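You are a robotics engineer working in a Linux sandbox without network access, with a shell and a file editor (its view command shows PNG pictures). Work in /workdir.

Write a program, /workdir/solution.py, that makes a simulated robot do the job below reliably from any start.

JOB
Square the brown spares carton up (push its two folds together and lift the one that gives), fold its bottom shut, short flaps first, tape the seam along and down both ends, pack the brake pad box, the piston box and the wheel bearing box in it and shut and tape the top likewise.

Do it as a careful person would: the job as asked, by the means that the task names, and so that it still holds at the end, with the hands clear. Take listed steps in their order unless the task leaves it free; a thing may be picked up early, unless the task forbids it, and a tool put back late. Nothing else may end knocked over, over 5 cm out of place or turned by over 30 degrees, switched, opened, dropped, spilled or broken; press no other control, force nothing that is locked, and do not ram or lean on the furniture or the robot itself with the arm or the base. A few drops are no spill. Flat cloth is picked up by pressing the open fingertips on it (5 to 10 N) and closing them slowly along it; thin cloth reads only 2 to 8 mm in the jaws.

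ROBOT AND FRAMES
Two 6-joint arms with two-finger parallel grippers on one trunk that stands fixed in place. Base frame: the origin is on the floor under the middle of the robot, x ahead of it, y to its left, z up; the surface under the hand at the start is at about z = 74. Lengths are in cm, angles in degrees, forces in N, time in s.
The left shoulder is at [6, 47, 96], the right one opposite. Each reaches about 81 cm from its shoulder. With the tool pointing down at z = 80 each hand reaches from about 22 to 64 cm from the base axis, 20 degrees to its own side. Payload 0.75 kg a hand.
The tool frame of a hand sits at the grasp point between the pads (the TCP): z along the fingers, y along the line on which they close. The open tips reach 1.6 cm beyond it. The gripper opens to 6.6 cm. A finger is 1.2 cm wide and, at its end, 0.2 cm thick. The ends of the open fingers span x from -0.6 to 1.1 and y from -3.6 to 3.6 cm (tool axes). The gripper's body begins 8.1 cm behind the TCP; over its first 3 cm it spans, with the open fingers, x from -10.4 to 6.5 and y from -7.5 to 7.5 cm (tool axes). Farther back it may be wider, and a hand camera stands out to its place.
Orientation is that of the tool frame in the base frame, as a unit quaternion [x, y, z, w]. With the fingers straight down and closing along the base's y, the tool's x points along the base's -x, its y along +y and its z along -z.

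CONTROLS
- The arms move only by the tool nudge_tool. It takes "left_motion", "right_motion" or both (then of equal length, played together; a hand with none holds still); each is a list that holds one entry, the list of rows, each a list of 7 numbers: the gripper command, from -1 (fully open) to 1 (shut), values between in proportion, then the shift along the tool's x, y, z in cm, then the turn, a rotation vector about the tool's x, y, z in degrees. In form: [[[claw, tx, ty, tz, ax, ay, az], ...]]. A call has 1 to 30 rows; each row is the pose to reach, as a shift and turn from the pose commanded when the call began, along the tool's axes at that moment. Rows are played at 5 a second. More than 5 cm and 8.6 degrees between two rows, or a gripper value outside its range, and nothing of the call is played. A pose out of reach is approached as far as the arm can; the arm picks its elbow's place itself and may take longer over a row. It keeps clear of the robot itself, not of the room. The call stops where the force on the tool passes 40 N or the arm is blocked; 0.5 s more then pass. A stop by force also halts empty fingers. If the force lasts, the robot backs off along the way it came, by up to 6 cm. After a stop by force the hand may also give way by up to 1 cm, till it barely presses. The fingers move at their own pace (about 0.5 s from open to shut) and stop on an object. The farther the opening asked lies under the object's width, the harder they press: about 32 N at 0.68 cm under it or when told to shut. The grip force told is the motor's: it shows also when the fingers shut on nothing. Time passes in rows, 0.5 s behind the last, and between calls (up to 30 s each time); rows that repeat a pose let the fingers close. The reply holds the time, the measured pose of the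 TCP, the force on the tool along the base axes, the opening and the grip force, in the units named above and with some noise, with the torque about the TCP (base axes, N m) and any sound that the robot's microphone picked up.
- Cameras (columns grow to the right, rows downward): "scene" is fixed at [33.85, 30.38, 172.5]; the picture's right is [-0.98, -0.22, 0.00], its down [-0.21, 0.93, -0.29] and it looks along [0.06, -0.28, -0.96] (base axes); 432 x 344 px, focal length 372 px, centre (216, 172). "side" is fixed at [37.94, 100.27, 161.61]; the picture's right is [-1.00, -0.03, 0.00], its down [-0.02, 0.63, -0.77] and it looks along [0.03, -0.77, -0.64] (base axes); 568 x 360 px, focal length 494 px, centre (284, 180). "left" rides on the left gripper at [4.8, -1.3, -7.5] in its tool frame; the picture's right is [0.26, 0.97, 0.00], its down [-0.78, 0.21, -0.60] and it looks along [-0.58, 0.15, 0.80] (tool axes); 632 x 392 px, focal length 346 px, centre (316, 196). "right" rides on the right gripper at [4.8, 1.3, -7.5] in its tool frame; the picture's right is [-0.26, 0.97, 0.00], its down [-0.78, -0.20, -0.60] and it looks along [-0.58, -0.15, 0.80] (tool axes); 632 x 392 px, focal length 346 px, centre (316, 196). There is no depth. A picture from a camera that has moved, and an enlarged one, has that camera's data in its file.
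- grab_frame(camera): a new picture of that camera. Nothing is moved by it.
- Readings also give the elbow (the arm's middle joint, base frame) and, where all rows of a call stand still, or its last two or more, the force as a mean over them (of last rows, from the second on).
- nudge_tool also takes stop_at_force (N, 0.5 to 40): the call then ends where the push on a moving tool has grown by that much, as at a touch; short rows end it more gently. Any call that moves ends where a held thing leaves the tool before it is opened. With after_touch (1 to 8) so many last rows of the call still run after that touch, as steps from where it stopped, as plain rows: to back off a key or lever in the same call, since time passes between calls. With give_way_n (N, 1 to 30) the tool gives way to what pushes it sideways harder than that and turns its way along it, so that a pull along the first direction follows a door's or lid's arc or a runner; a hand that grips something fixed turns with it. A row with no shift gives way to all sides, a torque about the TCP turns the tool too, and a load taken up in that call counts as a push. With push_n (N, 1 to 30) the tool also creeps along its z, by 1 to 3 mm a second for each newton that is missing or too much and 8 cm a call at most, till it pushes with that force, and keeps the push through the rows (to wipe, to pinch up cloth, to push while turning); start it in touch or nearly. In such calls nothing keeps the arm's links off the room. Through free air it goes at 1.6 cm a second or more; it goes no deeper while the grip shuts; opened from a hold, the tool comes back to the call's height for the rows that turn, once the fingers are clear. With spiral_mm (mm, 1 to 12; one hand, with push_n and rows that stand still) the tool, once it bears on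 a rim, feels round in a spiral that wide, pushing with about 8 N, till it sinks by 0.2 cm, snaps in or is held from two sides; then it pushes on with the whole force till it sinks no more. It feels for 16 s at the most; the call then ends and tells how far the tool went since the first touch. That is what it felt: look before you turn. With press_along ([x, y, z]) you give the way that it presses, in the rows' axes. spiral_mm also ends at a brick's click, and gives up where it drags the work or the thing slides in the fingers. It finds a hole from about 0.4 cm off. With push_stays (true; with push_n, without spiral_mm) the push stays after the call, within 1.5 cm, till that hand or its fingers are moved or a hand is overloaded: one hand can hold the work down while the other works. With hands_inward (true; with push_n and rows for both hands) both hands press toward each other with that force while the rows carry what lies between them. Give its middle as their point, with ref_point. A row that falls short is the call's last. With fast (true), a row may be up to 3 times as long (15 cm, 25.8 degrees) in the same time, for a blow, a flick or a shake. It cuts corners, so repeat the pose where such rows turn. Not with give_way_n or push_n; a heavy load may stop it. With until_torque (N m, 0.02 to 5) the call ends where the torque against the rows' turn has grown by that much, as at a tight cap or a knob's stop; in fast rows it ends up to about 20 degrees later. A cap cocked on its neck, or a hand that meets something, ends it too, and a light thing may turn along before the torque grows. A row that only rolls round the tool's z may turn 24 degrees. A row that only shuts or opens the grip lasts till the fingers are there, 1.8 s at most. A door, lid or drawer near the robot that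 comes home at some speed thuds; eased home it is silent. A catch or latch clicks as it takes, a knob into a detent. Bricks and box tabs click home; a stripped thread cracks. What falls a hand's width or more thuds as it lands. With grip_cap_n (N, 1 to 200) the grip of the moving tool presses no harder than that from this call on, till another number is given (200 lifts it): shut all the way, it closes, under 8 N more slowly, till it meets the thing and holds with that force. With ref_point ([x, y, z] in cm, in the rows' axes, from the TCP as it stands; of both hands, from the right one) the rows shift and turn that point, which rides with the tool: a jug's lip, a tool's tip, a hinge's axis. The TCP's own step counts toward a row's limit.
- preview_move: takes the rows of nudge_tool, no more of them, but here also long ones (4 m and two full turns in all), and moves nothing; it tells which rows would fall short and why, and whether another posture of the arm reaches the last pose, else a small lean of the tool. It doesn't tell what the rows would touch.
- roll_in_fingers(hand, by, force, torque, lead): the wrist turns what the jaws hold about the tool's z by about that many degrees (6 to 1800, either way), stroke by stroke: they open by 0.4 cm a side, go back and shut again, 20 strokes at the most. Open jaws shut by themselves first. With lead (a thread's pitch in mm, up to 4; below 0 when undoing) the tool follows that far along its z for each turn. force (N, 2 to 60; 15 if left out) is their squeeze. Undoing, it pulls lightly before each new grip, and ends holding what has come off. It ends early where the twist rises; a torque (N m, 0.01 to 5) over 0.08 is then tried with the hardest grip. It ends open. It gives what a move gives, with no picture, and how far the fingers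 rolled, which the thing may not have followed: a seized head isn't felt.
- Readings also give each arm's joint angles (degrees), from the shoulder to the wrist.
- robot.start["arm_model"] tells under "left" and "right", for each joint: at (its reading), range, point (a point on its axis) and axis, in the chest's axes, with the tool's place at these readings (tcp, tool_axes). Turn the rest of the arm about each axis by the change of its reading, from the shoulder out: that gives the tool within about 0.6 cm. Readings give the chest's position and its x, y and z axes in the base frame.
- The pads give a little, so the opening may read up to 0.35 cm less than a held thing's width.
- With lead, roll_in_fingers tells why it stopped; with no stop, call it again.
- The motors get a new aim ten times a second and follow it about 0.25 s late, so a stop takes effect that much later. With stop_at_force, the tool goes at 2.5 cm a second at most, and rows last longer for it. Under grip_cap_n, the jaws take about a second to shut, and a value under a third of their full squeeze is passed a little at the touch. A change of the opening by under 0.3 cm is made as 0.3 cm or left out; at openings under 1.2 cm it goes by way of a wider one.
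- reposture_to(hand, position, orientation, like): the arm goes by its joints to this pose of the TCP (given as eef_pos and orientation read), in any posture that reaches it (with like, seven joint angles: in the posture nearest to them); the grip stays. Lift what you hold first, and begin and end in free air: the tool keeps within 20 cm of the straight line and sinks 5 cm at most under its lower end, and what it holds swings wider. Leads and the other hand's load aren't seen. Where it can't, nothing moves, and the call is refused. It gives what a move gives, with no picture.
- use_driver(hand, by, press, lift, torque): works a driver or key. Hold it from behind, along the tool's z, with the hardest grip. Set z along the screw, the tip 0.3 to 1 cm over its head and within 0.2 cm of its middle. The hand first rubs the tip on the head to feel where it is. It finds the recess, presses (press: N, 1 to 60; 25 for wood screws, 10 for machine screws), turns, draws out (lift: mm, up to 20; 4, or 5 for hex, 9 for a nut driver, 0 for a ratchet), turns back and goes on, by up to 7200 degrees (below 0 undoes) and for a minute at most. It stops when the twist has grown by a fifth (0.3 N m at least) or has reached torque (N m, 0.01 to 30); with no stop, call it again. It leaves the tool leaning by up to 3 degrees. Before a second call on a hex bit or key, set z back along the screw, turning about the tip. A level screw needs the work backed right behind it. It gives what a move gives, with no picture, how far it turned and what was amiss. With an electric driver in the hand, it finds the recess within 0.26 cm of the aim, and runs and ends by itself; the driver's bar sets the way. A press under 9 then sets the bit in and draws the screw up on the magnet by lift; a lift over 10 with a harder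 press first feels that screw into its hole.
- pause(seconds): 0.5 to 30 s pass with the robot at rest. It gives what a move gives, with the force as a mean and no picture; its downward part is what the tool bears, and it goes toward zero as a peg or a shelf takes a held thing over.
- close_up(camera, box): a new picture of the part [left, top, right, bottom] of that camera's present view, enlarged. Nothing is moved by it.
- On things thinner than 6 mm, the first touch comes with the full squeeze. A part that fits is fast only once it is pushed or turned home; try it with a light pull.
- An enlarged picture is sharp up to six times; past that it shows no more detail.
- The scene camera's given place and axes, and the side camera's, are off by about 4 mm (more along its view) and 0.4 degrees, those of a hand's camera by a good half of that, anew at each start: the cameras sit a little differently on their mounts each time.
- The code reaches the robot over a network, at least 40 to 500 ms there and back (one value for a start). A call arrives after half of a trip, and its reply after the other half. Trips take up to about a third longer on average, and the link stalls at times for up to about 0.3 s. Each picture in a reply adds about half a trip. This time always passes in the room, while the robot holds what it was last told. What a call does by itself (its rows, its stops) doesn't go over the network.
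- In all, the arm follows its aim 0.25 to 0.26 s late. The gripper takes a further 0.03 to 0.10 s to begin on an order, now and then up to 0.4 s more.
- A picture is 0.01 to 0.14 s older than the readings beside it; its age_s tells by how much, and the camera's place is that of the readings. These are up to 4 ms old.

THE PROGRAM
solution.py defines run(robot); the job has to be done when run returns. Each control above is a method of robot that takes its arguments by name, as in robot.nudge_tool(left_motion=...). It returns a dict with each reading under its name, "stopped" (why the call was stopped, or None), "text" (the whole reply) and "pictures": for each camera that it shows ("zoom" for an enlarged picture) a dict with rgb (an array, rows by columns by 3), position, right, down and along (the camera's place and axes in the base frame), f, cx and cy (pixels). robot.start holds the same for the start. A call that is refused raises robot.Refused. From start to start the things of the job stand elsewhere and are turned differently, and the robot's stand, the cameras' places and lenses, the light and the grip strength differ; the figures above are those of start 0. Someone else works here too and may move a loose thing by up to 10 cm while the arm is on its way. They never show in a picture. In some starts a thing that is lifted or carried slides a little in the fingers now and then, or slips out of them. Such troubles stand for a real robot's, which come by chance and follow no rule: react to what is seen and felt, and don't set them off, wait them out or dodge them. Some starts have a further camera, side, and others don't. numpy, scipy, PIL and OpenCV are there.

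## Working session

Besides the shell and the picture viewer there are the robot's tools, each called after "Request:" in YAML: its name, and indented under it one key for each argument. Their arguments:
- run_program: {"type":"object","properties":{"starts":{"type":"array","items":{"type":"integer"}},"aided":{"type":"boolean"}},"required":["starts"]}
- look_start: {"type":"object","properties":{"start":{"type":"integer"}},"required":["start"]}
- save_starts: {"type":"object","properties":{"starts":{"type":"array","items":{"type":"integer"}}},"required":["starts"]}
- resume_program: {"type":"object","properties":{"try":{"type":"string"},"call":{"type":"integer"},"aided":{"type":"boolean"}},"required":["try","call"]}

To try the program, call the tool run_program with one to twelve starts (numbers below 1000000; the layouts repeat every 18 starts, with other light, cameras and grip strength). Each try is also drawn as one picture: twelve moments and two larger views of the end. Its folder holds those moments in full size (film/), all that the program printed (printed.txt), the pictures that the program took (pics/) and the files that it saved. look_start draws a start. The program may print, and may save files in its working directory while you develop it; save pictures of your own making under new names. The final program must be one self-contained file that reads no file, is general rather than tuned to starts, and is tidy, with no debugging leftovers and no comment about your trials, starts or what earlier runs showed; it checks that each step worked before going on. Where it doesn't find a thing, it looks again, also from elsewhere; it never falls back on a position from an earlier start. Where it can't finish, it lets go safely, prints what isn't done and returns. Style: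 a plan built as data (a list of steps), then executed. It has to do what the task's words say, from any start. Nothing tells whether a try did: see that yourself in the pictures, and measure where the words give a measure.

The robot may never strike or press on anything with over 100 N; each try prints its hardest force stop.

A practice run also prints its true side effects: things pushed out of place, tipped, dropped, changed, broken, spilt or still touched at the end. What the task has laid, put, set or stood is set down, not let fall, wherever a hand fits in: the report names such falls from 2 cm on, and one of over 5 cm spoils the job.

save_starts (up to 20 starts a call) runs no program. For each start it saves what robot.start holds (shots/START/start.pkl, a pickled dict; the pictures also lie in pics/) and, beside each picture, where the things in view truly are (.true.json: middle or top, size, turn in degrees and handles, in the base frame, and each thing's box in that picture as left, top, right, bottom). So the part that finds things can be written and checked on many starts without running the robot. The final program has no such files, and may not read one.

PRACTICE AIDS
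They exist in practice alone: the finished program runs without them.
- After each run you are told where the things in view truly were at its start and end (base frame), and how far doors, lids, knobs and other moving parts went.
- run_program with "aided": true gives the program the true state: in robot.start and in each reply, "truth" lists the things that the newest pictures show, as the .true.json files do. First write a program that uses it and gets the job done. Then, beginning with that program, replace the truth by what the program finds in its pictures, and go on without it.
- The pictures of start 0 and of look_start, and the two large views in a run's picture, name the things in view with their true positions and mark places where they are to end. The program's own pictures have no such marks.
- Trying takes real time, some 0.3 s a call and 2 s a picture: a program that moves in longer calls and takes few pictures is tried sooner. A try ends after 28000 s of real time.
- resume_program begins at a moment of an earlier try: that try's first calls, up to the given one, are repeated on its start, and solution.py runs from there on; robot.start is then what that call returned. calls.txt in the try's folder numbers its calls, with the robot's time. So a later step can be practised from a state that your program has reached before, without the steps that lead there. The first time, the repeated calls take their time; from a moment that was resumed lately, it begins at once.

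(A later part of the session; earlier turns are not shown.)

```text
truly, parts that move: brown spares carton back wall turns from 90 (shut) to 0 (open) degrees: 178 at the start, 178 to 178 on the way, 178 at the end; brown spares carton back bottom flap turns from 90 (shut) to 0 (open) degrees: 0 at the start, 0 to 0 on the way, 0 at the end; brown spares carton right wall turns from 90 (shut) to 0 (open) degrees: 2 at the start, 2 to 2 on the way, 2 at the end; brown spares carton right bottom flap turns from 90 (shut) to 0 (open) degrees: -0 at the start, -0 to -0 on the way, -0 at the end; brown spares carton front bottom flap turns from 90 (shut) to 0 (open) degrees: 0 at the start, 0 to 0 on the way, 0 at the end; brown spares carton left wall turns from 90 (shut) to 0 (open) degrees: 2 at the start, 2 to 2 on the way, 2 at the end; brown spares carton left bottom flap turns from 90 (shut) to 0 (open) degrees: 0 at the start, 0 to 0 on the way, 0 at the end; brown spares carton back top flap turns from 90 (shut) to 0 (open) degrees: 0 at the start, 0 to 0 on the way, 0 at the end
reached step 2 of 13

start 40: the program ran to its end; ended at 1337 s after 594 calls; force stops 0; side effects: none; picture: runs/120_start40/film.png
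truly, at the start (base frame, cm): brown spares carton middle [40.5, -6.9, 74.2], turned -85.0 degrees; brake pad box middle [35.1, 12.4, 75.5], turned 23.0 degrees; brown spares carton inside top [36.0, -7.3, 81.8], turned -85.0 degrees; piston box middle [50.8, 12.8, 76.6], turned 3.0 degrees; wheel bearing box middle [61.9, 7.5, 75.4], turned 135.0 degrees; brown spares carton left bottom flap middle [31.7, -4.6, 74.8], turned to 0.0 degrees (shut 90.0, open 0.0); brown spares carton front bottom flap middle [31.6, -7.6, 74.2], turned to 0.0 degrees (shut 90.0, open 0.0); brown spares carton back bottom flap middle [32.9, -22.6, 75.1], turned to 0.0 degrees (shut 90.0, open 0.0); brown spares carton left wall middle [40.2, -3.9, 74.8], turned to 2.0 degrees (shut 90.0, open 0.0); brown spares carton back wall middle [41.7, -21.8, 75.1], turned to 178.0 degrees (shut 90.0, open 0.0); brown spares carton right bottom flap middle [33.5, -25.5, 74.4], turned to -0.0 degrees (shut 90.0, open 0.0); brown spares carton right wall middle [42.0, -24.9, 74.4], turned to 2.0 degrees (shut 90.0, open 0.0); brown spares carton left top flap middle [48.7, -3.2, 74.8], turned to 0.0 degrees (shut 90.0, open 0.0); brown spares carton front top flap middle [49.3, -6.1, 74.2], turned to 0.0 degrees (shut 90.0, open 0.0); brown spares carton back top flap middle [50.6, -21.1, 75.1], turned to 0.0 degrees (shut 90.0, open 0.0); brown spares carton right top flap middle [50.4, -24.1, 74.4], turned to -0.0 degrees (shut 90.0, open 0.0)
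truly, at the end (base frame, cm): brown spares carton middle [47.2, -16.4, 79.2], turned -100.0 degrees; brake pad box middle [42.0, -11.7, 76.2], turned 26.0 degrees; brown spares carton inside top [39.6, -15.2, 74.8], turned -100.0 degrees; piston box middle [41.0, -20.6, 77.3], turned -53.0 degrees; wheel bearing box middle [41.9, -11.5, 79.1], turned -155.0 degrees; brown spares carton right top flap middle [38.5, -21.9, 83.9], turned to 90.0 degrees (shut 90.0, open 0.0); brown spares carton back top flap middle [35.8, -14.5, 84.3], turned to 90.0 degrees (shut 90.0, open 0.0); brown spares carton right wall middle [37.9, -25.7, 79.2], turned to 89.9 degrees (shut 90.0, open 0.0); brown spares carton front top flap middle [43.4, -15.8, 84.3], turned to 90.3 degrees (shut 90.0, open 0.0); brown spares carton back wall middle [32.1, -13.9, 79.2], turned to 90.1 degrees (shut 90.0, open 0.0); brown spares carton left top flap middle [40.8, -8.4, 83.9], turned to 90.0 degrees (shut 90.0, open 0.0); brown spares carton right bottom flap middle [38.5, -21.9, 74.5], turned to 89.7 degrees (shut 90.0, open 0.0); brown spares carton back bottom flap middle [35.8, -14.5, 74.2], turned to 90.0 degrees (shut 90.0, open 0.0); brown spares carton front bottom flap middle [43.4, -15.8, 74.2], turned to 90.0 degrees (shut 90.0, open 0.0); brown spares carton left wall middle [41.4, -4.6, 79.2], turned to 89.9 degrees (shut 90.0, open 0.0); brown spares carton left bottom flap middle [40.8, -8.4, 74.5], turned to 89.7 degrees (shut 90.0, open 0.0)
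truly, parts that move: brown spares carton left bottom flap turns from 90 (shut) to 0 (open) degrees: 0 at the start, 0 to 113 on the way, 89.7 at the end; brown spares carton front bottom flap turns from 90 (shut) to 0 (open) degrees: 0 at the start, 0 to 90.3 on the way, 90 at the end; brown spares carton back bottom flap turns from 90 (shut) to 0 (open) degrees: 0 at the start, 0 to 90.4 on the way, 90 at the end; brown spares carton left wall turns from 90 (shut) to 0 (open) degrees: 2 at the start, 2 to 133 on the way, 89.9 at the end; brown spares carton back wall turns from 90 (shut) to 0 (open) degrees: 178 at the start, 47 to 178 on the way, 90.1 at the end; brown spares carton right bottom flap turns from 90 (shut) to 0 (open) degrees: -0 at the start, -0 to 114.7 on the way, 89.7 at the end; brown spares carton right wall turns from 90 (shut) to 0 (open) degrees: 2 at the start, 2 to 133 on the way, 89.9 at the end; brown spares carton left top flap turns from 90 (shut) to 0 (open) degrees: 0 at the start, 0 to 112.6 on the way, 90 at the end
reached step 13 of 13

start 41: the program ran to its end; ended at 1296 s after 558 calls; force stops 0; side effects: none; picture: runs/120_start41/film.png
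truly, at the start (base frame, cm): brown spares carton middle [38.3, -10.9, 74.2], turned -77.0 degrees; brake pad box middle [32.5, 8.5, 75.5], turned 80.0 degrees; brown spares carton inside top [34.0, -11.9, 81.8], turned -77.0 degrees; piston box middle [42.3, 27.4, 76.6], turned 59.0 degrees; wheel bearing box middle [55.1, 9.6, 75.4], turned -143.0 degrees; brown spares carton back wall middle [41.8, -25.5, 75.1], turned to 178.0 degrees (shut 90.0, open 0.0); brown spares carton right wall middle [42.5, -28.4, 74.4], turned to 2.0 degrees (shut 90.0, open 0.0); brown spares carton back top flap middle [50.4, -23.4, 75.1], turned to 0.0 degrees (shut 90.0, open 0.0); brown spares carton back bottom flap middle [33.1, -27.5, 75.1], turned to 0.0 degrees (shut 90.0, open 0.0); brown spares carton right top flap middle [50.7, -26.4, 74.4], turned to -0.0 degrees (shut 90.0, open 0.0); brown spares carton right bottom flap middle [34.2, -30.3, 74.4], turned to -0.0 degrees (shut 90.0, open 0.0); brown spares carton left wall middle [37.7, -7.9, 74.8], turned to 2.0 degrees (shut 90.0, open 0.0); brown spares carton front top flap middle [47.0, -8.8, 74.2], turned to 0.0 degrees (shut 90.0, open 0.0); brown spares carton front bottom flap middle [29.7, -12.9, 74.2], turned to 0.0 degrees (shut 90.0, open 0.0); brown spares carton left top flap middle [45.9, -6.0, 74.8], turned to 0.0 degrees (shut 90.0, open 0.0); brown spares carton left bottom flap middle [29.4, -9.9, 74.8], turned to 0.0 degrees (shut 90.0, open 0.0)
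truly, at the end (base frame, cm): brown spares carton middle [46.8, -17.3, 79.2], turned -100.0 degrees; brake pad box middle [41.4, -12.6, 76.2], turned 30.0 degrees; brown spares carton inside top [39.3, -15.9, 74.8], turned -100.0 degrees; piston box middle [40.3, -21.1, 77.3], turned -54.0 degrees; wheel bearing box middle [41.7, -12.4, 79.1], turned -153.0 degrees; brown spares carton right top flap middle [38.0, -22.7, 83.9], turned to 90.0 degrees (shut 90.0, open 0.0); brown spares carton back top flap middle [35.5, -15.3, 84.3], turned to 90.2 degrees (shut 90.0, open 0.0); brown spares carton right wall middle [37.3, -26.5, 79.2], turned to 89.9 degrees (shut 90.0, open 0.0); brown spares carton front top flap middle [43.1, -16.6, 84.3], turned to 90.3 degrees (shut 90.0, open 0.0); brown spares carton back wall middle [31.7, -14.6, 79.2], turned to 90.1 degrees (shut 90.0, open 0.0); brown spares carton left top flap middle [40.5, -9.2, 83.9], turned to 90.0 degrees (shut 90.0, open 0.0); brown spares carton back bottom flap middle [35.5, -15.3, 74.2], turned to 90.0 degrees (shut 90.0, open 0.0); brown spares carton front bottom flap middle [43.1, -16.6, 74.2], turned to 90.0 degrees (shut 90.0, open 0.0); brown spares carton left wall middle [41.2, -5.4, 79.2], turned to 89.9 degrees (shut 90.0, open 0.0); brown spares carton left bottom flap middle [40.5, -9.2, 74.5], turned to 89.7 degrees (shut 90.0, open 0.0); red tape gun middle [48.7, -48.4, 76.9], turned -1.0 degrees
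truly, parts that move: brown spares carton back wall turns from 90 (shut) to 0 (open) degrees: 178 at the start, 45.9 to 178 on the way, 90.1 at the end; brown spares carton right wall turns from 90 (shut) to 0 (open) degrees: 2 at the start, 2 to 134.1 on the way, 89.9 at the end; brown spares carton back top flap turns from 90 (shut) to 0 (open) degrees: 0 at the start, -2 to 90.3 on the way, 90.2 at the end; brown spares carton back bottom flap turns from 90 (shut) to 0 (open) degrees: 0 at the start, 0 to 90.4 on the way, 90 at the end; brown spares carton right top flap turns from 90 (shut) to 0 (open) degrees: -0 at the start, -0 to 113.8 on the way, 90 at the end; brown spares carton right bottom flap turns from 90 (shut) to 0 (open) degrees: -0 at the start, -0 to 113.6 on the way, 89.7 at the end; brown spares carton left wall turns from 90 (shut) to 0 (open) degrees: 2 at the start, 2 to 134.1 on the way, 89.9 at the end; brown spares carton front top flap turns from 90 (shut) to 0 (open) degrees: 0 at the start, -1.5 to 90.4 on the way, 90.3 at the end
reached step 13 of 13

start 42: the program ran to its end; ended at 1328 s after 562 calls; force stops 0; side effects: none; picture: runs/120_start42/film.png
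truly, at the start (base frame, cm): brown spares carton middle [38.6, -24.8, 74.2], turned -87.0 degrees; brake pad box middle [33.4, 3.3, 75.5], turned 171.0 degrees; brown spares carton inside top [34.1, -25.0, 81.8], turned -87.0 degrees; piston box middle [45.3, 0.6, 76.6], turned -82.0 degrees; wheel bearing box middle [54.9, -2.2, 75.4], turned -18.0 degrees; brown spares carton back wall middle [39.3, -39.8, 75.1], turned to 178.0 degrees (shut 90.0, open 0.0); brown spares carton right wall middle [39.4, -42.8, 74.4], turned to 2.0 degrees (shut 90.0, open 0.0); brown spares carton back top flap middle [48.1, -39.3, 75.1], turned to 0.0 degrees (shut 90.0, open 0.0); brown spares carton right top flap middle [47.9, -42.4, 74.4], turned to -0.0 degrees (shut 90.0, open 0.0); brown spares carton back bottom flap middle [30.4, -40.2, 75.1], turned to 0.0 degrees (shut 90.0, open 0.0); brown spares carton right bottom flap middle [30.9, -43.2, 74.4], turned to -0.0 degrees (shut 90.0, open 0.0); red tape gun middle [49.4, -63.5, 76.9], turned 0.0 degrees; brown spares carton front top flap middle [47.4, -24.4, 74.2], turned to 0.0 degrees (shut 90.0, open 0.0); brown spares carton left wall middle [38.4, -21.8, 74.8], turned to 2.0 degrees (shut 90.0, open 0.0); brown spares carton front bottom flap middle [29.7, -25.2, 74.2], turned to 0.0 degrees (shut 90.0, open 0.0); brown spares carton left top flap middle [46.9, -21.4, 74.8], turned to 0.0 degrees (shut 90.0, open 0.0)
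truly, at the end (base frame, cm): brown spares carton middle [46.9, -17.1, 79.2], turned -100.0 degrees; brake pad box middle [41.4, -12.6, 76.2], turned -152.0 degrees; brown spares carton inside top [39.3, -15.7, 74.8], turned -100.0 degrees; piston box middle [40.7, -21.2, 77.3], turned -52.0 degrees; wheel bearing box middle [41.7, -12.1, 79.1], turned 26.0 degrees; brown spares carton right top flap middle [38.1, -22.5, 83.9], turned to 90.0 degrees (shut 90.0, open 0.0); brown spares carton back top flap middle [35.5, -15.0, 84.3], turned to 90.2 degrees (shut 90.0, open 0.0); brown spares carton right wall middle [37.4, -26.2, 79.2], turned to 89.7 degrees (shut 90.0, open 0.0); brown spares carton front top flap middle [43.1, -16.4, 84.3], turned to 90.3 degrees (shut 90.0, open 0.0); brown spares carton back wall middle [31.8, -14.4, 79.2], turned to 90.3 degrees (shut 90.0, open 0.0); brown spares carton left top flap middle [40.6, -9.0, 83.9], turned to 90.0 degrees (shut 90.0, open 0.0); brown spares carton right bottom flap middle [38.1, -22.5, 74.5], turned to 89.7 degrees (shut 90.0, open 0.0); brown spares carton back bottom flap middle [35.5, -15.0, 74.2], turned to 90.0 degrees (shut 90.0, open 0.0); brown spares carton front bottom flap middle [43.1, -16.4, 74.2], turned to 90.0 degrees (shut 90.0, open 0.0); brown spares carton left wall middle [41.2, -5.2, 79.2], turned to 89.7 degrees (shut 90.0, open 0.0); brown spares carton left bottom flap middle [40.6, -9.0, 74.5], turned to 89.7 degrees (shut 90.0, open 0.0)
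truly, parts that move: brown spares carton back wall turns from 90 (shut) to 0 (open) degrees: 178 at the start, 46.8 to 178 on the way, 90.3 at the end; brown spares carton right wall turns from 90 (shut) to 0 (open) degrees: 2 at the start, 2 to 133.2 on the way, 89.7 at the end; brown spares carton back top flap turns from 90 (shut) to 0 (open) degrees: 0 at the start, -1.4 to 90.3 on the way, 90.2 at the end; brown spares carton right top flap turns from 90 (shut) to 0 (open) degrees: -0 at the start, -0 to 110.1 on the way, 90 at the end; brown spares carton back bottom flap turns from 90 (shut) to 0 (open) degrees: 0 at the start, 0 to 90.4 on the way, 90 at the end; brown spares carton right bottom flap turns from 90 (shut) to 0 (open) degrees: -0 at the start, -0 to 110 on the way, 89.7 at the end; brown spares carton front top flap turns from 90 (shut) to 0 (open) degrees: 0 at the start, -2.8 to 90.3 on the way, 90.3 at the end; brown spares carton left wall turns from 90 (shut) to 0 (open) degrees: 2 at the start, 2 to 133.2 on the way, 89.7 at the end
reached step 13 of 13

start 43: the program ran to its end; ended at 1200 s after 551 calls; force stops 0; side effects: none; picture: runs/120_start43/film.png
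truly, at the start (base frame, cm): brown spares carton middle [47.7, -10.1, 74.2], turned -103.0 degrees; brake pad box middle [37.7, 9.3, 75.5], turned 137.0 degrees; brown spares carton inside top [43.4, -9.1, 81.8], turned -103.0 degrees; piston box middle [56.2, 9.6, 76.6], turned -161.0 degrees; wheel bearing box middle [59.7, 22.7, 75.4], turned -140.0 degrees; brown spares carton front bottom flap middle [39.1, -8.1, 74.2], turned to 0.0 degrees (shut 90.0, open 0.0); brown spares carton left bottom flap middle [40.2, -5.3, 74.8], turned to 0.0 degrees (shut 90.0, open 0.0); brown spares carton back bottom flap middle [35.7, -22.7, 75.1], turned to 0.0 degrees (shut 90.0, open 0.0); brown spares carton left wall middle [48.4, -7.2, 74.8], turned to 2.0 degrees (shut 90.0, open 0.0); brown spares carton back wall middle [44.4, -24.7, 75.1], turned to 178.0 degrees (shut 90.0, open 0.0); brown spares carton left top flap middle [56.7, -9.1, 74.8], turned to 0.0 degrees (shut 90.0, open 0.0); brown spares carton front top flap middle [56.4, -12.2, 74.2], turned to 0.0 degrees (shut 90.0, open 0.0); brown spares carton back top flap middle [53.0, -26.8, 75.1], turned to 0.0 degrees (shut 90.0, open 0.0)
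truly, at the end (base frame, cm): brown spares carton middle [47.2, -17.2, 79.2], turned -100.0 degrees; brake pad box middle [41.4, -12.4, 76.2], turned -154.0 degrees; brown spares carton inside top [39.7, -15.8, 74.8], turned -100.0 degrees; piston box middle [40.8, -21.1, 77.3], turned 128.0 degrees; wheel bearing box middle [41.7, -12.4, 79.1], turned -156.0 degrees; brown spares carton right top flap middle [38.4, -22.6, 83.9], turned to 90.0 degrees (shut 90.0, open 0.0); brown spares carton back top flap middle [35.9, -15.1, 84.3], turned to 90.2 degrees (shut 90.0, open 0.0); brown spares carton right wall middle [37.7, -26.3, 79.2], turned to 89.9 degrees (shut 90.0, open 0.0); brown spares carton front top flap middle [43.5, -16.5, 84.3], turned to 90.3 degrees (shut 90.0, open 0.0); brown spares carton back wall middle [32.1, -14.4, 79.2], turned to 90.1 degrees (shut 90.0, open 0.0); brown spares carton left top flap middle [40.9, -9.1, 83.9], turned to 90.0 degrees (shut 90.0, open 0.0); brown spares carton back bottom flap middle [35.9, -15.1, 74.2], turned to 90.0 degrees (shut 90.0, open 0.0); brown spares carton front bottom flap middle [43.5, -16.5, 74.2], turned to 90.0 degrees (shut 90.0, open 0.0); brown spares carton left wall middle [41.6, -5.3, 79.2], turned to 89.9 degrees (shut 90.0, open 0.0); brown spares carton left bottom flap middle [40.9, -9.1, 74.5], turned to 89.7 degrees (shut 90.0, open 0.0); red tape gun middle [53.7, -48.8, 76.9], turned 0.0 degrees
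truly, parts that move: brown spares carton front bottom flap turns from 90 (shut) to 0 (open) degrees: 0 at the start, 0 to 90.3 on the way, 90 at the end; brown spares carton left bottom flap turns from 90 (shut) to 0 (open) degrees: 0 at the start, 0 to 115 on the way, 89.7 at the end; brown spares carton back bottom flap turns from 90 (shut) to 0 (open) degrees: 0 at the start, 0 to 90.4 on the way, 90 at the end; brown spares carton left wall turns from 90 (shut) to 0 (open) degrees: 2 at the start, 2 to 135 on the way, 89.9 at the end; brown spares carton back wall turns from 90 (shut) to 0 (open) degrees: 178 at the start, 45 to 178 on the way, 90.1 at the end; brown spares carton left top flap turns from 90 (shut) to 0 (open) degrees: 0 at the start, 0 to 111.2 on the way, 90 at the end; brown spares carton front top flap turns from 90 (shut) to 0 (open) degrees: 0 at the start, -3.9 to 90.3 on the way, 90.3 at the end; brown spares carton back top flap turns from 90 (shut) to 0 (open) degrees: 0 at the start, -1.3 to 90.3 on the way, 90.2 at the end
reached step 13 of 13

start 44: the program ran to its end; ended at 1506 s after 596 calls; force stops 0; side effects: none; picture: runs/120_start44/film.png
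truly, at the start (base frame, cm): brown spares carton middle [50.2, -10.9, 74.2], turned -123.0 degrees; brake pad box middle [58.5, 6.7, 75.5], turned -30.0 degrees; brown spares carton inside top [46.5, -8.5, 81.8], turned -123.0 degrees; piston box middle [35.2, 24.2, 76.6], turned 68.0 degrees; wheel bearing box middle [37.0, 9.7, 75.4], turned -108.0 degrees; brown spares carton left bottom flap middle [44.7, -3.7, 74.8], turned to 0.0 degrees (shut 90.0, open 0.0); brown spares carton front bottom flap middle [42.8, -6.1, 74.2], turned to 0.0 degrees (shut 90.0, open 0.0); brown spares carton back bottom flap middle [34.6, -18.6, 75.1], turned to 0.0 degrees (shut 90.0, open 0.0); brown spares carton right bottom flap middle [33.2, -21.3, 74.4], turned to -0.0 degrees (shut 90.0, open 0.0); brown spares carton left wall middle [51.8, -8.4, 74.8], turned to 2.0 degrees (shut 90.0, open 0.0); brown spares carton back wall middle [42.0, -23.5, 75.1], turned to 178.0 degrees (shut 90.0, open 0.0); brown spares carton right wall middle [40.3, -26.0, 74.4], turned to 2.0 degrees (shut 90.0, open 0.0); brown spares carton left top flap middle [59.0, -13.1, 74.8], turned to 0.0 degrees (shut 90.0, open 0.0); brown spares carton back top flap middle [49.4, -28.3, 75.1], turned to 0.0 degrees (shut 90.0, open 0.0); brown spares carton front top flap middle [57.6, -15.8, 74.2], turned to 0.0 degrees (shut 90.0, open 0.0); brown spares carton right top flap middle [47.4, -30.6, 74.4], turned to -0.0 degrees (shut 90.0, open 0.0)
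truly, at the end (base frame, cm): brown spares carton middle [47.1, -16.9, 79.2], turned -100.0 degrees; brake pad box middle [42.0, -11.8, 76.2], turned 27.0 degrees; brown spares carton inside top [39.5, -15.6, 74.8], turned -100.0 degrees; piston box middle [41.1, -20.8, 77.3], turned -54.0 degrees; wheel bearing box middle [42.1, -11.9, 79.1], turned -153.0 degrees; brown spares carton right top flap middle [38.3, -22.3, 83.9], turned to 90.0 degrees (shut 90.0, open 0.0); brown spares carton back top flap middle [35.7, -14.9, 84.3], turned to 90.1 degrees (shut 90.0, open 0.0); brown spares carton right wall middle [37.6, -26.1, 79.2], turned to 89.7 degrees (shut 90.0, open 0.0); brown spares carton front top flap middle [43.3, -16.2, 84.3], turned to 90.3 degrees (shut 90.0, open 0.0); brown spares carton back wall middle [31.9, -14.2, 79.2], turned to 90.3 degrees (shut 90.0, open 0.0); brown spares carton left top flap middle [40.7, -8.8, 83.9], turned to 90.0 degrees (shut 90.0, open 0.0); brown spares carton right bottom flap middle [38.3, -22.3, 74.5], turned to 89.7 degrees (shut 90.0, open 0.0); brown spares carton back bottom flap middle [35.7, -14.9, 74.2], turned to 90.0 degrees (shut 90.0, open 0.0); brown spares carton front bottom flap middle [43.3, -16.2, 74.2], turned to 90.0 degrees (shut 90.0, open 0.0); brown spares carton left wall middle [41.4, -5.1, 79.2], turned to 89.7 degrees (shut 90.0, open 0.0); brown spares carton left bottom flap middle [40.7, -8.8, 74.5], turned to 89.7 degrees (shut 90.0, open 0.0)
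truly, parts that move: brown spares carton left bottom flap turns from 90 (shut) to 0 (open) degrees: 0 at the start, 0 to 111.8 on the way, 89.7 at the end; brown spares carton front bottom flap turns from 90 (shut) to 0 (open) degrees: 0 at the start, 0 to 90.3 on the way, 90 at the end; brown spares carton back bottom flap turns from 90 (shut) to 0 (open) degrees: 0 at the start, 0 to 90.4 on the way, 90 at the end; brown spares carton right bottom flap turns from 90 (shut) to 0 (open) degrees: -0 at the start, -0 to 115.1 on the way, 89.7 at the end; brown spares carton left wall turns from 90 (shut) to 0 (open) degrees: 2 at the start, 2 to 134.6 on the way, 89.7 at the end; brown spares carton back wall turns from 90 (shut) to 0 (open) degrees: 178 at the start, 45.4 to 178 on the way, 90.3 at the end; brown spares carton right wall turns from 90 (shut) to 0 (open) degrees: 2 at the start, 2 to 134.6 on the way, 89.7 at the end; brown spares carton left top flap turns from 90 (shut) to 0 (open) degrees: 0 at the start, 0 to 107.8 on the way, 90 at the end
reached step 13 of 13

start 45: the program ran to its end; ended at 1713 s after 725 calls; force stops 0; side effects: none; picture: runs/120_start45/film.png
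truly, at the start (base frame, cm): brown spares carton middle [40.0, -13.2, 74.2], turned -70.0 degrees; brake pad box middle [30.5, 5.8, 75.5], turned 48.0 degrees; brown spares carton inside top [35.8, -14.8, 81.8], turned -70.0 degrees; piston box middle [57.3, -0.1, 76.6], turned 83.0 degrees; wheel bearing box middle [43.9, 7.1, 75.4], turned -151.0 degrees; brown spares carton left wall middle [38.9, -10.4, 74.8], turned to 2.0 degrees (shut 90.0, open 0.0); brown spares carton left top flap middle [46.9, -7.5, 74.8], turned to 0.0 degrees (shut 90.0, open 0.0); brown spares carton back bottom flap middle [36.8, -30.4, 75.1], turned to 0.0 degrees (shut 90.0, open 0.0); brown spares carton left bottom flap middle [30.9, -13.4, 74.8], turned to 0.0 degrees (shut 90.0, open 0.0); brown spares carton front bottom flap middle [31.6, -16.3, 74.2], turned to 0.0 degrees (shut 90.0, open 0.0); brown spares carton back wall middle [45.2, -27.3, 75.1], turned to 178.0 degrees (shut 90.0, open 0.0); brown spares carton right bottom flap middle [38.2, -33.1, 74.4], turned to -0.0 degrees (shut 90.0, open 0.0); brown spares carton front top flap middle [48.3, -10.1, 74.2], turned to 0.0 degrees (shut 90.0, open 0.0); brown spares carton right wall middle [46.2, -30.1, 74.4], turned to 2.0 degrees (shut 90.0, open 0.0); brown spares carton back top flap middle [53.5, -24.2, 75.1], turned to 0.0 degrees (shut 90.0, open 0.0); brown spares carton right top flap middle [54.2, -27.2, 74.4], turned to -0.0 degrees (shut 90.0, open 0.0)
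truly, at the end (base frame, cm): brown spares carton middle [47.4, -17.0, 79.2], turned -100.0 degrees; brake pad box middle [41.8, -12.0, 76.2], turned 25.0 degrees; brown spares carton inside top [39.8, -15.7, 74.8], turned -100.0 degrees; piston box middle [41.0, -20.9, 77.3], turned -52.0 degrees; brown spares carton right top flap middle [38.6, -22.4, 83.9], turned to 90.0 degrees (shut 90.0, open 0.0); brown spares carton back top flap middle [36.0, -15.0, 84.3], turned to 90.2 degrees (shut 90.0, open 0.0); brown spares carton right wall middle [38.0, -26.2, 79.2], turned to 89.9 degrees (shut 90.0, open 0.0); brown spares carton front top flap middle [43.6, -16.3, 84.3], turned to 90.3 degrees (shut 90.0, open 0.0); brown spares carton back wall middle [32.2, -14.4, 79.2], turned to 90.1 degrees (shut 90.0, open 0.0); brown spares carton left top flap middle [41.0, -8.9, 83.9], turned to 90.0 degrees (shut 90.0, open 0.0); brown spares carton back bottom flap middle [36.0, -15.0, 74.2], turned to 90.0 degrees (shut 90.0, open 0.0); brown spares carton front bottom flap middle [43.6, -16.3, 74.2], turned to 90.0 degrees (shut 90.0, open 0.0); brown spares carton left wall middle [41.6, -5.1, 79.2], turned to 89.9 degrees (shut 90.0, open 0.0); brown spares carton left bottom flap middle [41.0, -8.9, 74.5], turned to 89.7 degrees (shut 90.0, open 0.0); red tape gun middle [43.1, -63.4, 76.9], turned 0.0 degrees
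truly, parts that move: brown spares carton left wall turns from 90 (shut) to 0 (open) degrees: 2 at the start, 2 to 135 on the way, 89.9 at the end; brown spares carton left top flap turns from 90 (shut) to 0 (open) degrees: 0 at the start, 0 to 112 on the way, 90 at the end; brown spares carton back bottom flap turns from 90 (shut) to 0 (open) degrees: 0 at the start, 0 to 90.4 on the way, 90 at the end; brown spares carton left bottom flap turns from 90 (shut) to 0 (open) degrees: 0 at the start, 0 to 114.9 on the way, 89.7 at the end; brown spares carton front bottom flap turns from 90 (shut) to 0 (open) degrees: 0 at the start, 0 to 90.4 on the way, 90 at the end; brown spares carton back wall turns from 90 (shut) to 0 (open) degrees: 178 at the start, 45 to 178 on the way, 90.1 at the end; brown spares carton right bottom flap turns from 90 (shut) to 0 (open) degrees: -0 at the start, -0 to 114.9 on the way, 89.7 at the end; brown spares carton front top flap turns from 90 (shut) to 0 (open) degrees: 0 at the start, -5.5 to 90.4 on the way, 90.3 at the end
reached step 13 of 13

start 46: the program ran to its end; ended at 1413 s after 593 calls; force stops 0; side effects: none; picture: runs/120_start46/film.png
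truly, at the start (base frame, cm): brown spares carton middle [39.7, -25.9, 74.2], turned -86.0 degrees; brake pad box middle [46.7, 5.0, 75.5], turned 10.0 degrees; brown spares carton inside top [35.3, -26.2, 81.8], turned -86.0 degrees; piston box middle [33.7, -2.1, 76.6], turned -34.0 degrees; wheel bearing box middle [60.3, -7.5, 75.4], turned -89.0 degrees; brown spares carton back bottom flap middle [32.0, -41.5, 75.1], turned to 0.0 degrees (shut 90.0, open 0.0); brown spares carton back wall middle [40.9, -40.8, 75.1], turned to 178.0 degrees (shut 90.0, open 0.0); brown spares carton right bottom flap middle [32.6, -44.5, 74.4], turned to -0.0 degrees (shut 90.0, open 0.0); brown spares carton right wall middle [41.1, -43.9, 74.4], turned to 2.0 degrees (shut 90.0, open 0.0); brown spares carton back top flap middle [49.7, -40.2, 75.1], turned to 0.0 degrees (shut 90.0, open 0.0); brown spares carton right top flap middle [49.6, -43.2, 74.4], turned to -0.0 degrees (shut 90.0, open 0.0); brown spares carton front bottom flap middle [30.9, -26.6, 74.2], turned to 0.0 degrees (shut 90.0, open 0.0); brown spares carton left wall middle [39.5, -22.9, 74.8], turned to 2.0 degrees (shut 90.0, open 0.0); brown spares carton left bottom flap middle [31.0, -23.5, 74.8], turned to 0.0 degrees (shut 90.0, open 0.0); brown spares carton left top flap middle [48.0, -22.2, 74.8], turned to 0.0 degrees (shut 90.0, open 0.0); brown spares carton front top flap middle [48.6, -25.2, 74.2], turned to 0.0 degrees (shut 90.0, open 0.0)
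truly, at the end (base frame, cm): brown spares carton middle [46.9, -17.3, 79.2], turned -100.0 degrees; brake pad box middle [41.6, -12.5, 76.2], turned 27.0 degrees; brown spares carton inside top [39.4, -16.0, 74.8], turned -100.0 degrees; piston box middle [40.5, -21.2, 77.3], turned -52.0 degrees; brown spares carton right top flap middle [38.1, -22.7, 83.9], turned to 90.0 degrees (shut 90.0, open 0.0); brown spares carton back top flap middle [35.6, -15.3, 84.3], turned to 90.3 degrees (shut 90.0, open 0.0); brown spares carton right wall middle [37.4, -26.5, 79.2], turned to 89.7 degrees (shut 90.0, open 0.0); brown spares carton front top flap middle [43.2, -16.7, 84.3], turned to 90.3 degrees (shut 90.0, open 0.0); brown spares carton back wall middle [31.8, -14.6, 79.2], turned to 90.2 degrees (shut 90.0, open 0.0); brown spares carton left top flap middle [40.6, -9.2, 83.9], turned to 90.0 degrees (shut 90.0, open 0.0); brown spares carton back bottom flap middle [35.6, -15.3, 74.2], turned to 90.0 degrees (shut 90.0, open 0.0); brown spares carton front bottom flap middle [43.2, -16.7, 74.2], turned to 90.0 degrees (shut 90.0, open 0.0); brown spares carton left wall middle [41.3, -5.5, 79.2], turned to 89.7 degrees (shut 90.0, open 0.0); brown spares carton left bottom flap middle [40.6, -9.2, 74.5], turned to 89.7 degrees (shut 90.0, open 0.0)
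truly, parts that move: brown spares carton back bottom flap turns from 90 (shut) to 0 (open) degrees: 0 at the start, 0 to 90.4 on the way, 90 at the end; brown spares carton back wall turns from 90 (shut) to 0 (open) degrees: 178 at the start, 45 to 178 on the way, 90.2 at the end; brown spares carton right bottom flap turns from 90 (shut) to 0 (open) degrees: -0 at the start, -0 to 111.6 on the way, 89.7 at the end; brown spares carton right wall turns from 90 (shut) to 0 (open) degrees: 2 at the start, 2 to 135 on the way, 89.7 at the end; brown spares carton back top flap turns from 90 (shut) to 0 (open) degrees: 0 at the start, -0.8 to 90.3 on the way, 90.3 at the end; brown spares carton right top flap turns from 90 (shut) to 0 (open) degrees: -0 at the start, -0 to 108.8 on the way, 90 at the end; brown spares carton front bottom flap turns from 90 (shut) to 0 (open) degrees: 0 at the start, 0 to 90.3 on the way, 90 at the end; brown spares carton left wall turns from 90 (shut) to 0 (open) degrees: 2 at the start, 2 to 135 on the way, 89.7 at the end
reached step 13 of 13

start 47: the program ran to its end; ended at 1430 s after 727 calls; force stops 0; side effects: none; picture: runs/120_start47/film.png
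truly, at the start (base frame, cm): brown spares carton middle [45.0, -16.1, 74.2], turned -74.0 degrees; brake pad box middle [32.7, 8.4, 75.5], turned 34.0 degrees; brown spares carton inside top [40.7, -17.3, 81.8], turned -74.0 degrees; piston box middle [50.1, 12.2, 76.6], turned -77.0 degrees; wheel bearing box middle [42.1, 27.0, 75.4], turned -138.0 degrees; brown spares carton left bottom flap middle [36.0, -15.6, 74.8], turned to 0.0 degrees (shut 90.0, open 0.0); brown spares carton front bottom flap middle [36.5, -18.6, 74.2], turned to 0.0 degrees (shut 90.0, open 0.0); brown spares carton left wall middle [44.2, -13.2, 74.8], turned to 2.0 degrees (shut 90.0, open 0.0); brown spares carton back bottom flap middle [40.7, -33.0, 75.1], turned to 0.0 degrees (shut 90.0, open 0.0); brown spares carton left top flap middle [52.3, -10.8, 74.8], turned to 0.0 degrees (shut 90.0, open 0.0); brown spares carton front top flap middle [53.6, -13.6, 74.2], turned to 0.0 degrees (shut 90.0, open 0.0); brown spares carton back wall middle [49.2, -30.5, 75.1], turned to 178.0 degrees (shut 90.0, open 0.0); brown spares carton right bottom flap middle [41.9, -35.7, 74.4], turned to -0.0 degrees (shut 90.0, open 0.0); brown spares carton right wall middle [50.0, -33.4, 74.4], turned to 2.0 degrees (shut 90.0, open 0.0); brown spares carton back top flap middle [57.7, -28.0, 75.1], turned to 0.0 degrees (shut 90.0, open 0.0); brown spares carton right top flap middle [58.2, -31.0, 74.4], turned to -0.0 degrees (shut 90.0, open 0.0)
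truly, at the end (base frame, cm): brown spares carton middle [47.4, -17.0, 79.2], turned -100.0 degrees; brake pad box middle [42.2, -12.0, 76.2], turned 27.0 degrees; brown spares carton inside top [39.9, -15.6, 74.8], turned -100.0 degrees; piston box middle [41.1, -20.6, 77.3], turned -53.0 degrees; wheel bearing box middle [42.1, -12.3, 79.1], turned -155.0 degrees; brown spares carton right top flap middle [38.7, -22.4, 83.9], turned to 90.0 degrees (shut 90.0, open 0.0); brown spares carton back top flap middle [36.1, -14.9, 84.3], turned to 90.2 degrees (shut 90.0, open 0.0); brown spares carton right wall middle [38.0, -26.1, 79.2], turned to 89.9 degrees (shut 90.0, open 0.0); brown spares carton front top flap middle [43.7, -16.3, 84.3], turned to 90.3 degrees (shut 90.0, open 0.0); brown spares carton back wall middle [32.3, -14.2, 79.2], turned to 90.1 degrees (shut 90.0, open 0.0); brown spares carton left top flap middle [41.1, -8.8, 83.9], turned to 90.0 degrees (shut 90.0, open 0.0); brown spares carton right bottom flap middle [38.7, -22.4, 74.5], turned to 89.7 degrees (shut 90.0, open 0.0); brown spares carton back bottom flap middle [36.1, -14.9, 74.2], turned to 90.0 degrees (shut 90.0, open 0.0); brown spares carton front bottom flap middle [43.7, -16.3, 74.2], turned to 90.0 degrees (shut 90.0, open 0.0); brown spares carton left wall middle [41.8, -5.1, 79.2], turned to 89.9 degrees (shut 90.0, open 0.0); brown spares carton left bottom flap middle [41.1, -8.8, 74.5], turned to 89.7 degrees (shut 90.0, open 0.0)
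truly, parts that move: brown spares carton left bottom flap turns from 90 (shut) to 0 (open) degrees: 0 at the start, 0 to 114.8 on the way, 89.7 at the end; brown spares carton front bottom flap turns from 90 (shut) to 0 (open) degrees: 0 at the start, 0 to 90.4 on the way, 90 at the end; brown spares carton left wall turns from 90 (shut) to 0 (open) degrees: 2 at the start, 2 to 135 on the way, 89.9 at the end; brown spares carton back bottom flap turns from 90 (shut) to 0 (open) degrees: 0 at the start, 0 to 90.4 on the way, 90 at the end; brown spares carton left top flap turns from 90 (shut) to 0 (open) degrees: 0 at the start, 0 to 115.3 on the way, 90 at the end; brown spares carton front top flap turns from 90 (shut) to 0 (open) degrees: 0 at the start, -3.4 to 90.3 on the way, 90.3 at the end; brown spares carton back wall turns from 90 (shut) to 0 (open) degrees: 178 at the start, 45 to 178 on the way, 90.1 at the end; brown spares carton right bottom flap turns from 90 (shut) to 0 (open) degrees: -0 at the start, -0 to 115 on the way, 89.7 at the end
reached step 13 of 13

start 48: the program ran to its end; ended at 1502 s after 577 calls; force stops 0; side effects: none; picture: runs/120_start48/film.png
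truly, at the start (base frame, cm): brown spares carton middle [50.0, -2.5, 74.2], turned -90.0 degrees; brake pad box middle [41.1, 13.9, 75.5], turned -152.0 degrees; brown spares carton inside top [45.5, -2.5, 81.8], turned -90.0 degrees; piston box middle [36.6, 26.0, 76.6], turned -82.0 degrees; wheel bearing box middle [64.2, 28.1, 75.4], turned 21.0 degrees; brown spares carton back bottom flap middle [41.1, -17.5, 75.1], turned to 0.0 degrees (shut 90.0, open 0.0); brown spares carton front bottom flap middle [41.1, -2.5, 74.2], turned to 0.0 degrees (shut 90.0, open 0.0); brown spares carton left bottom flap middle [41.5, 0.5, 74.8], turned to 0.0 degrees (shut 90.0, open 0.0); brown spares carton right bottom flap middle [41.5, -20.5, 74.4], turned to -0.0 degrees (shut 90.0, open 0.0); brown spares carton back wall middle [50.0, -17.5, 75.1], turned to 178.0 degrees (shut 90.0, open 0.0); brown spares carton left wall middle [50.0, 0.5, 74.8], turned to 2.0 degrees (shut 90.0, open 0.0); brown spares carton right wall middle [50.0, -20.5, 74.4], turned to 2.0 degrees (shut 90.0, open 0.0); brown spares carton back top flap middle [58.9, -17.5, 75.1], turned to 0.0 degrees (shut 90.0, open 0.0); brown spares carton left top flap middle [58.5, 0.5, 74.8], turned to 0.0 degrees (shut 90.0, open 0.0); brown spares carton front top flap middle [58.9, -2.5, 74.2], turned to 0.0 degrees (shut 90.0, open 0.0); brown spares carton right top flap middle [58.5, -20.5, 74.4], turned to -0.0 degrees (shut 90.0, open 0.0)
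truly, at the end (base frame, cm): brown spares carton middle [45.9, -17.2, 79.2], turned -101.0 degrees; brake pad box middle [40.7, -12.1, 76.2], turned -152.0 degrees; brown spares carton inside top [38.4, -15.7, 74.8], turned -101.0 degrees; piston box middle [39.3, -20.5, 77.3], turned 127.0 degrees; wheel bearing box middle [40.8, -12.1, 79.1], turned 24.0 degrees; brown spares carton right top flap middle [37.1, -22.5, 83.9], turned to 90.0 degrees (shut 90.0, open 0.0); brown spares carton back top flap middle [34.6, -15.1, 84.3], turned to 90.0 degrees (shut 90.0, open 0.0); brown spares carton right wall middle [36.4, -26.3, 79.2], turned to 89.7 degrees (shut 90.0, open 0.0); brown spares carton front top flap middle [42.2, -16.4, 84.3], turned to 90.3 degrees (shut 90.0, open 0.0); brown spares carton back wall middle [30.8, -14.4, 79.2], turned to 90.3 degrees (shut 90.0, open 0.0); brown spares carton left top flap middle [39.7, -9.0, 83.9], turned to 90.0 degrees (shut 90.0, open 0.0); brown spares carton back bottom flap middle [34.6, -15.1, 74.2], turned to 90.0 degrees (shut 90.0, open 0.0); brown spares carton front bottom flap middle [42.2, -16.4, 74.2], turned to 90.0 degrees (shut 90.0, open 0.0); brown spares carton left wall middle [40.3, -5.3, 79.2], turned to 89.7 degrees (shut 90.0, open 0.0); brown spares carton left bottom flap middle [39.7, -9.0, 74.5], turned to 89.7 degrees (shut 90.0, open 0.0); red tape gun middle [53.2, -43.4, 76.9], turned 1.0 degrees
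truly, parts that move: brown spares carton back bottom flap turns from 90 (shut) to 0 (open) degrees: 0 at the start, 0 to 90.4 on the way, 90 at the end; brown spares carton front bottom flap turns from 90 (shut) to 0 (open) degrees: 0 at the start, 0 to 90.4 on the way, 90 at the end; brown spares carton left bottom flap turns from 90 (shut) to 0 (open) degrees: 0 at the start, 0 to 114.9 on the way, 89.7 at the end; brown spares carton right bottom flap turns from 90 (shut) to 0 (open) degrees: -0 at the start, -0 to 112.1 on the way, 89.7 at the end; brown spares carton back wall turns from 90 (shut) to 0 (open) degrees: 178 at the start, 46.1 to 178 on the way, 90.3 at the end; brown spares carton left wall turns from 90 (shut) to 0 (open) degrees: 2 at the start, 2 to 133.9 on the way, 89.7 at the end; brown spares carton right wall turns from 90 (shut) to 0 (open) degrees: 2 at the start, 2 to 133.9 on the way, 89.7 at the end; brown spares carton back top flap turns from 90 (shut) to 0 (open) degrees: 0 at the start, -1.1 to 90.3 on the way, 90 at the end
reached step 13 of 13
```

```bash
cd /workdir; python3 dev/sum.py 120_ | cut -c1-190; tail -12 runs/120_start39/log.txt | cut -c1-200
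```

```text
120_start37 12 [1431.7] real 2136 clock 1441.0 | across -0.5 0.1 -0.0 -0.3 -0.0 -0.2 | mis 0.063 conf 0.42
   2 [118.7] the piston box is not where it was seen <- [165] v23 confirm piston 20041/24016 err(-1.94 -7.11 0.10)
   8 [892.9] the fingers have not closed on the piston box <- [899] v84 confirm piston 1114/18639 err(-0.34 -0.42 5.99)
120_start48 12 [1491.2] real 2258 clock 1501.6 | across -0.3 -0.1 -0.8 -0.4 -0.0 -0.1 | mis 0.084 conf 0.40
120_start43 12 [1192.2] real 1852 clock 1199.6 | across -0.2 -0.0 -1.0 -0.2 -0.2 -0.1 | mis 0.079 conf 0.48
120_start45 12 [1702.9] real 2659 clock 1712.6 | across 0.2 0.1 -0.6 -0.3 -0.1 -0.5 0.0 0.6 0.1 | mis 0.079 conf 0.29
   5 [591.6] the tape does not hold the seam and both ends <- tape False (2.55 0.97 1.95)
120_start46 12 [1403.0] real 2106 clock 1412.7 | across -0.3 -0.1 -0.7 -0.5 0.1 0.1 | mis 0.08 conf 0.45
120_start44 12 [1496.0] real 2197 clock 1505.9 | across -0.6 -0.4 -1.0 -0.6 -0.1 -0.4 | mis 0.086 conf 0.53
   9 [992.2] the wheel bearing box is not where it was seen <- [1005] v80 confirm wheel  11057/16385 err(-5.05 5.43 -1.32)
120_start38 12 [1426.1] real 2178 clock 1436.0 | across -0.2 0.3 -0.1 -0.1 -0.1 -0.4 | mis 0.083 conf 0.55
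120_start39 2 [103.8] real 392 clock 317.5 | across  | mis 0.049 conf 0.00
   2 [103.8] there is no place to set the wheel bearing box down <- [177] v26 confirm wheel  0/19701 err(0.70 -0.05 0.56)
   2 [103.8] there is no place to set the wheel bearing box down <- [213] v31 confirm wheel  0/19371 err(0.72 -0.14 -0.93)
   2 [103.8] there is no place to set the wheel bearing box down <- [246] v36 confirm wheel  0/19075 err(0.76 -0.08 -0.58)
   2 [103.8] there is no place to set the wheel bearing box down <- [278] v41 confirm wheel  0/19510 err(0.75 -0.09 0.20)
   2 [103.8] there is no place to set the wheel bearing box down <- [311] v46 confirm wheel  0/19400 err(0.81 -0.17 0.39)
   GAVE UP
120_start40 12 [1329.2] real 2033 clock 1337.1 | across -0.6 -0.2 -0.3 -0.6 -0.1 -0.3 | mis 0.041 conf 0.26
120_start42 12 [1320.4] real 2066 clock 1328.3 | across 0.1 0.3 -0.5 -0.2 0.5 0.1 | mis 0.038 conf 0.33
120_start41 12 [1288.2] real 2023 clock 1295.6 | across -0.2 0.6 0.5 -0.3 0.4 0.4 | mis 0.052 conf 0.40
120_start47 12 [1423.0] real 2404 clock 1430.1 | across 0.0 0.9 0.4 -0.2 1.1 0.7 -0.1 1.1 1.1 | mis 0.052 conf 0.28
   5 [462.0] the tape does not hold the seam and both ends <- tape False (2.32 1.04 2.18)
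   7 [922.1] the brake pad box is not where it was seen <- [938] v95 confirm brake  19013/16825 err(-6.20 -3.72 -0.59)
  [257] v37 hold wheel  (-0.0 -0.2 -0.3 -0.2 -0.0) mis 0.000 w 4.58 err(-0.7 0.2 -0.0)
  [269] v39 ok carton (2 0 0 0) (40.6 -18.7 -83.7) err(0.88 -0.18 1.29) mis 0.003 firm 1077 next (7 0 0 0) -162 W(2) b(0 0 0 0) t(0 0 0 0)
  [273] v40 ok wheel   (53.1 4.2 -7.8) err(0.75 -0.09 0.20) mis 0.000 firm 94
  [278] v41 confirm wheel  0/19510 err(0.75 -0.09 0.20)
Trouble at "square the carton up": there is no place to set the wheel bearing box down
  [292] v42 hold wheel  (0.0 -0.3 0.1 0.4 -0.0) mis 0.000 w 4.58 err(-0.8 0.1 -0.0)
  [303] v44 ok carton (2 0 0 0) (40.6 -18.6 -84.2) err(0.91 -0.10 0.82) mis 0.004 firm 1070 next (7 0 0 0) -195 W(2) b(0 0 0 0) t(0 0 0 0)
  [306] v45 ok wheel   (53.4 3.9 -7.6) err(0.81 -0.17 0.39) mis 0.000 firm 82
  [311] v46 confirm wheel  0/19400 err(0.81 -0.17 0.39)
Trouble at "square the carton up": there is no place to set the wheel bearing box down
GAVE UP
real 392 clock 317.5
```

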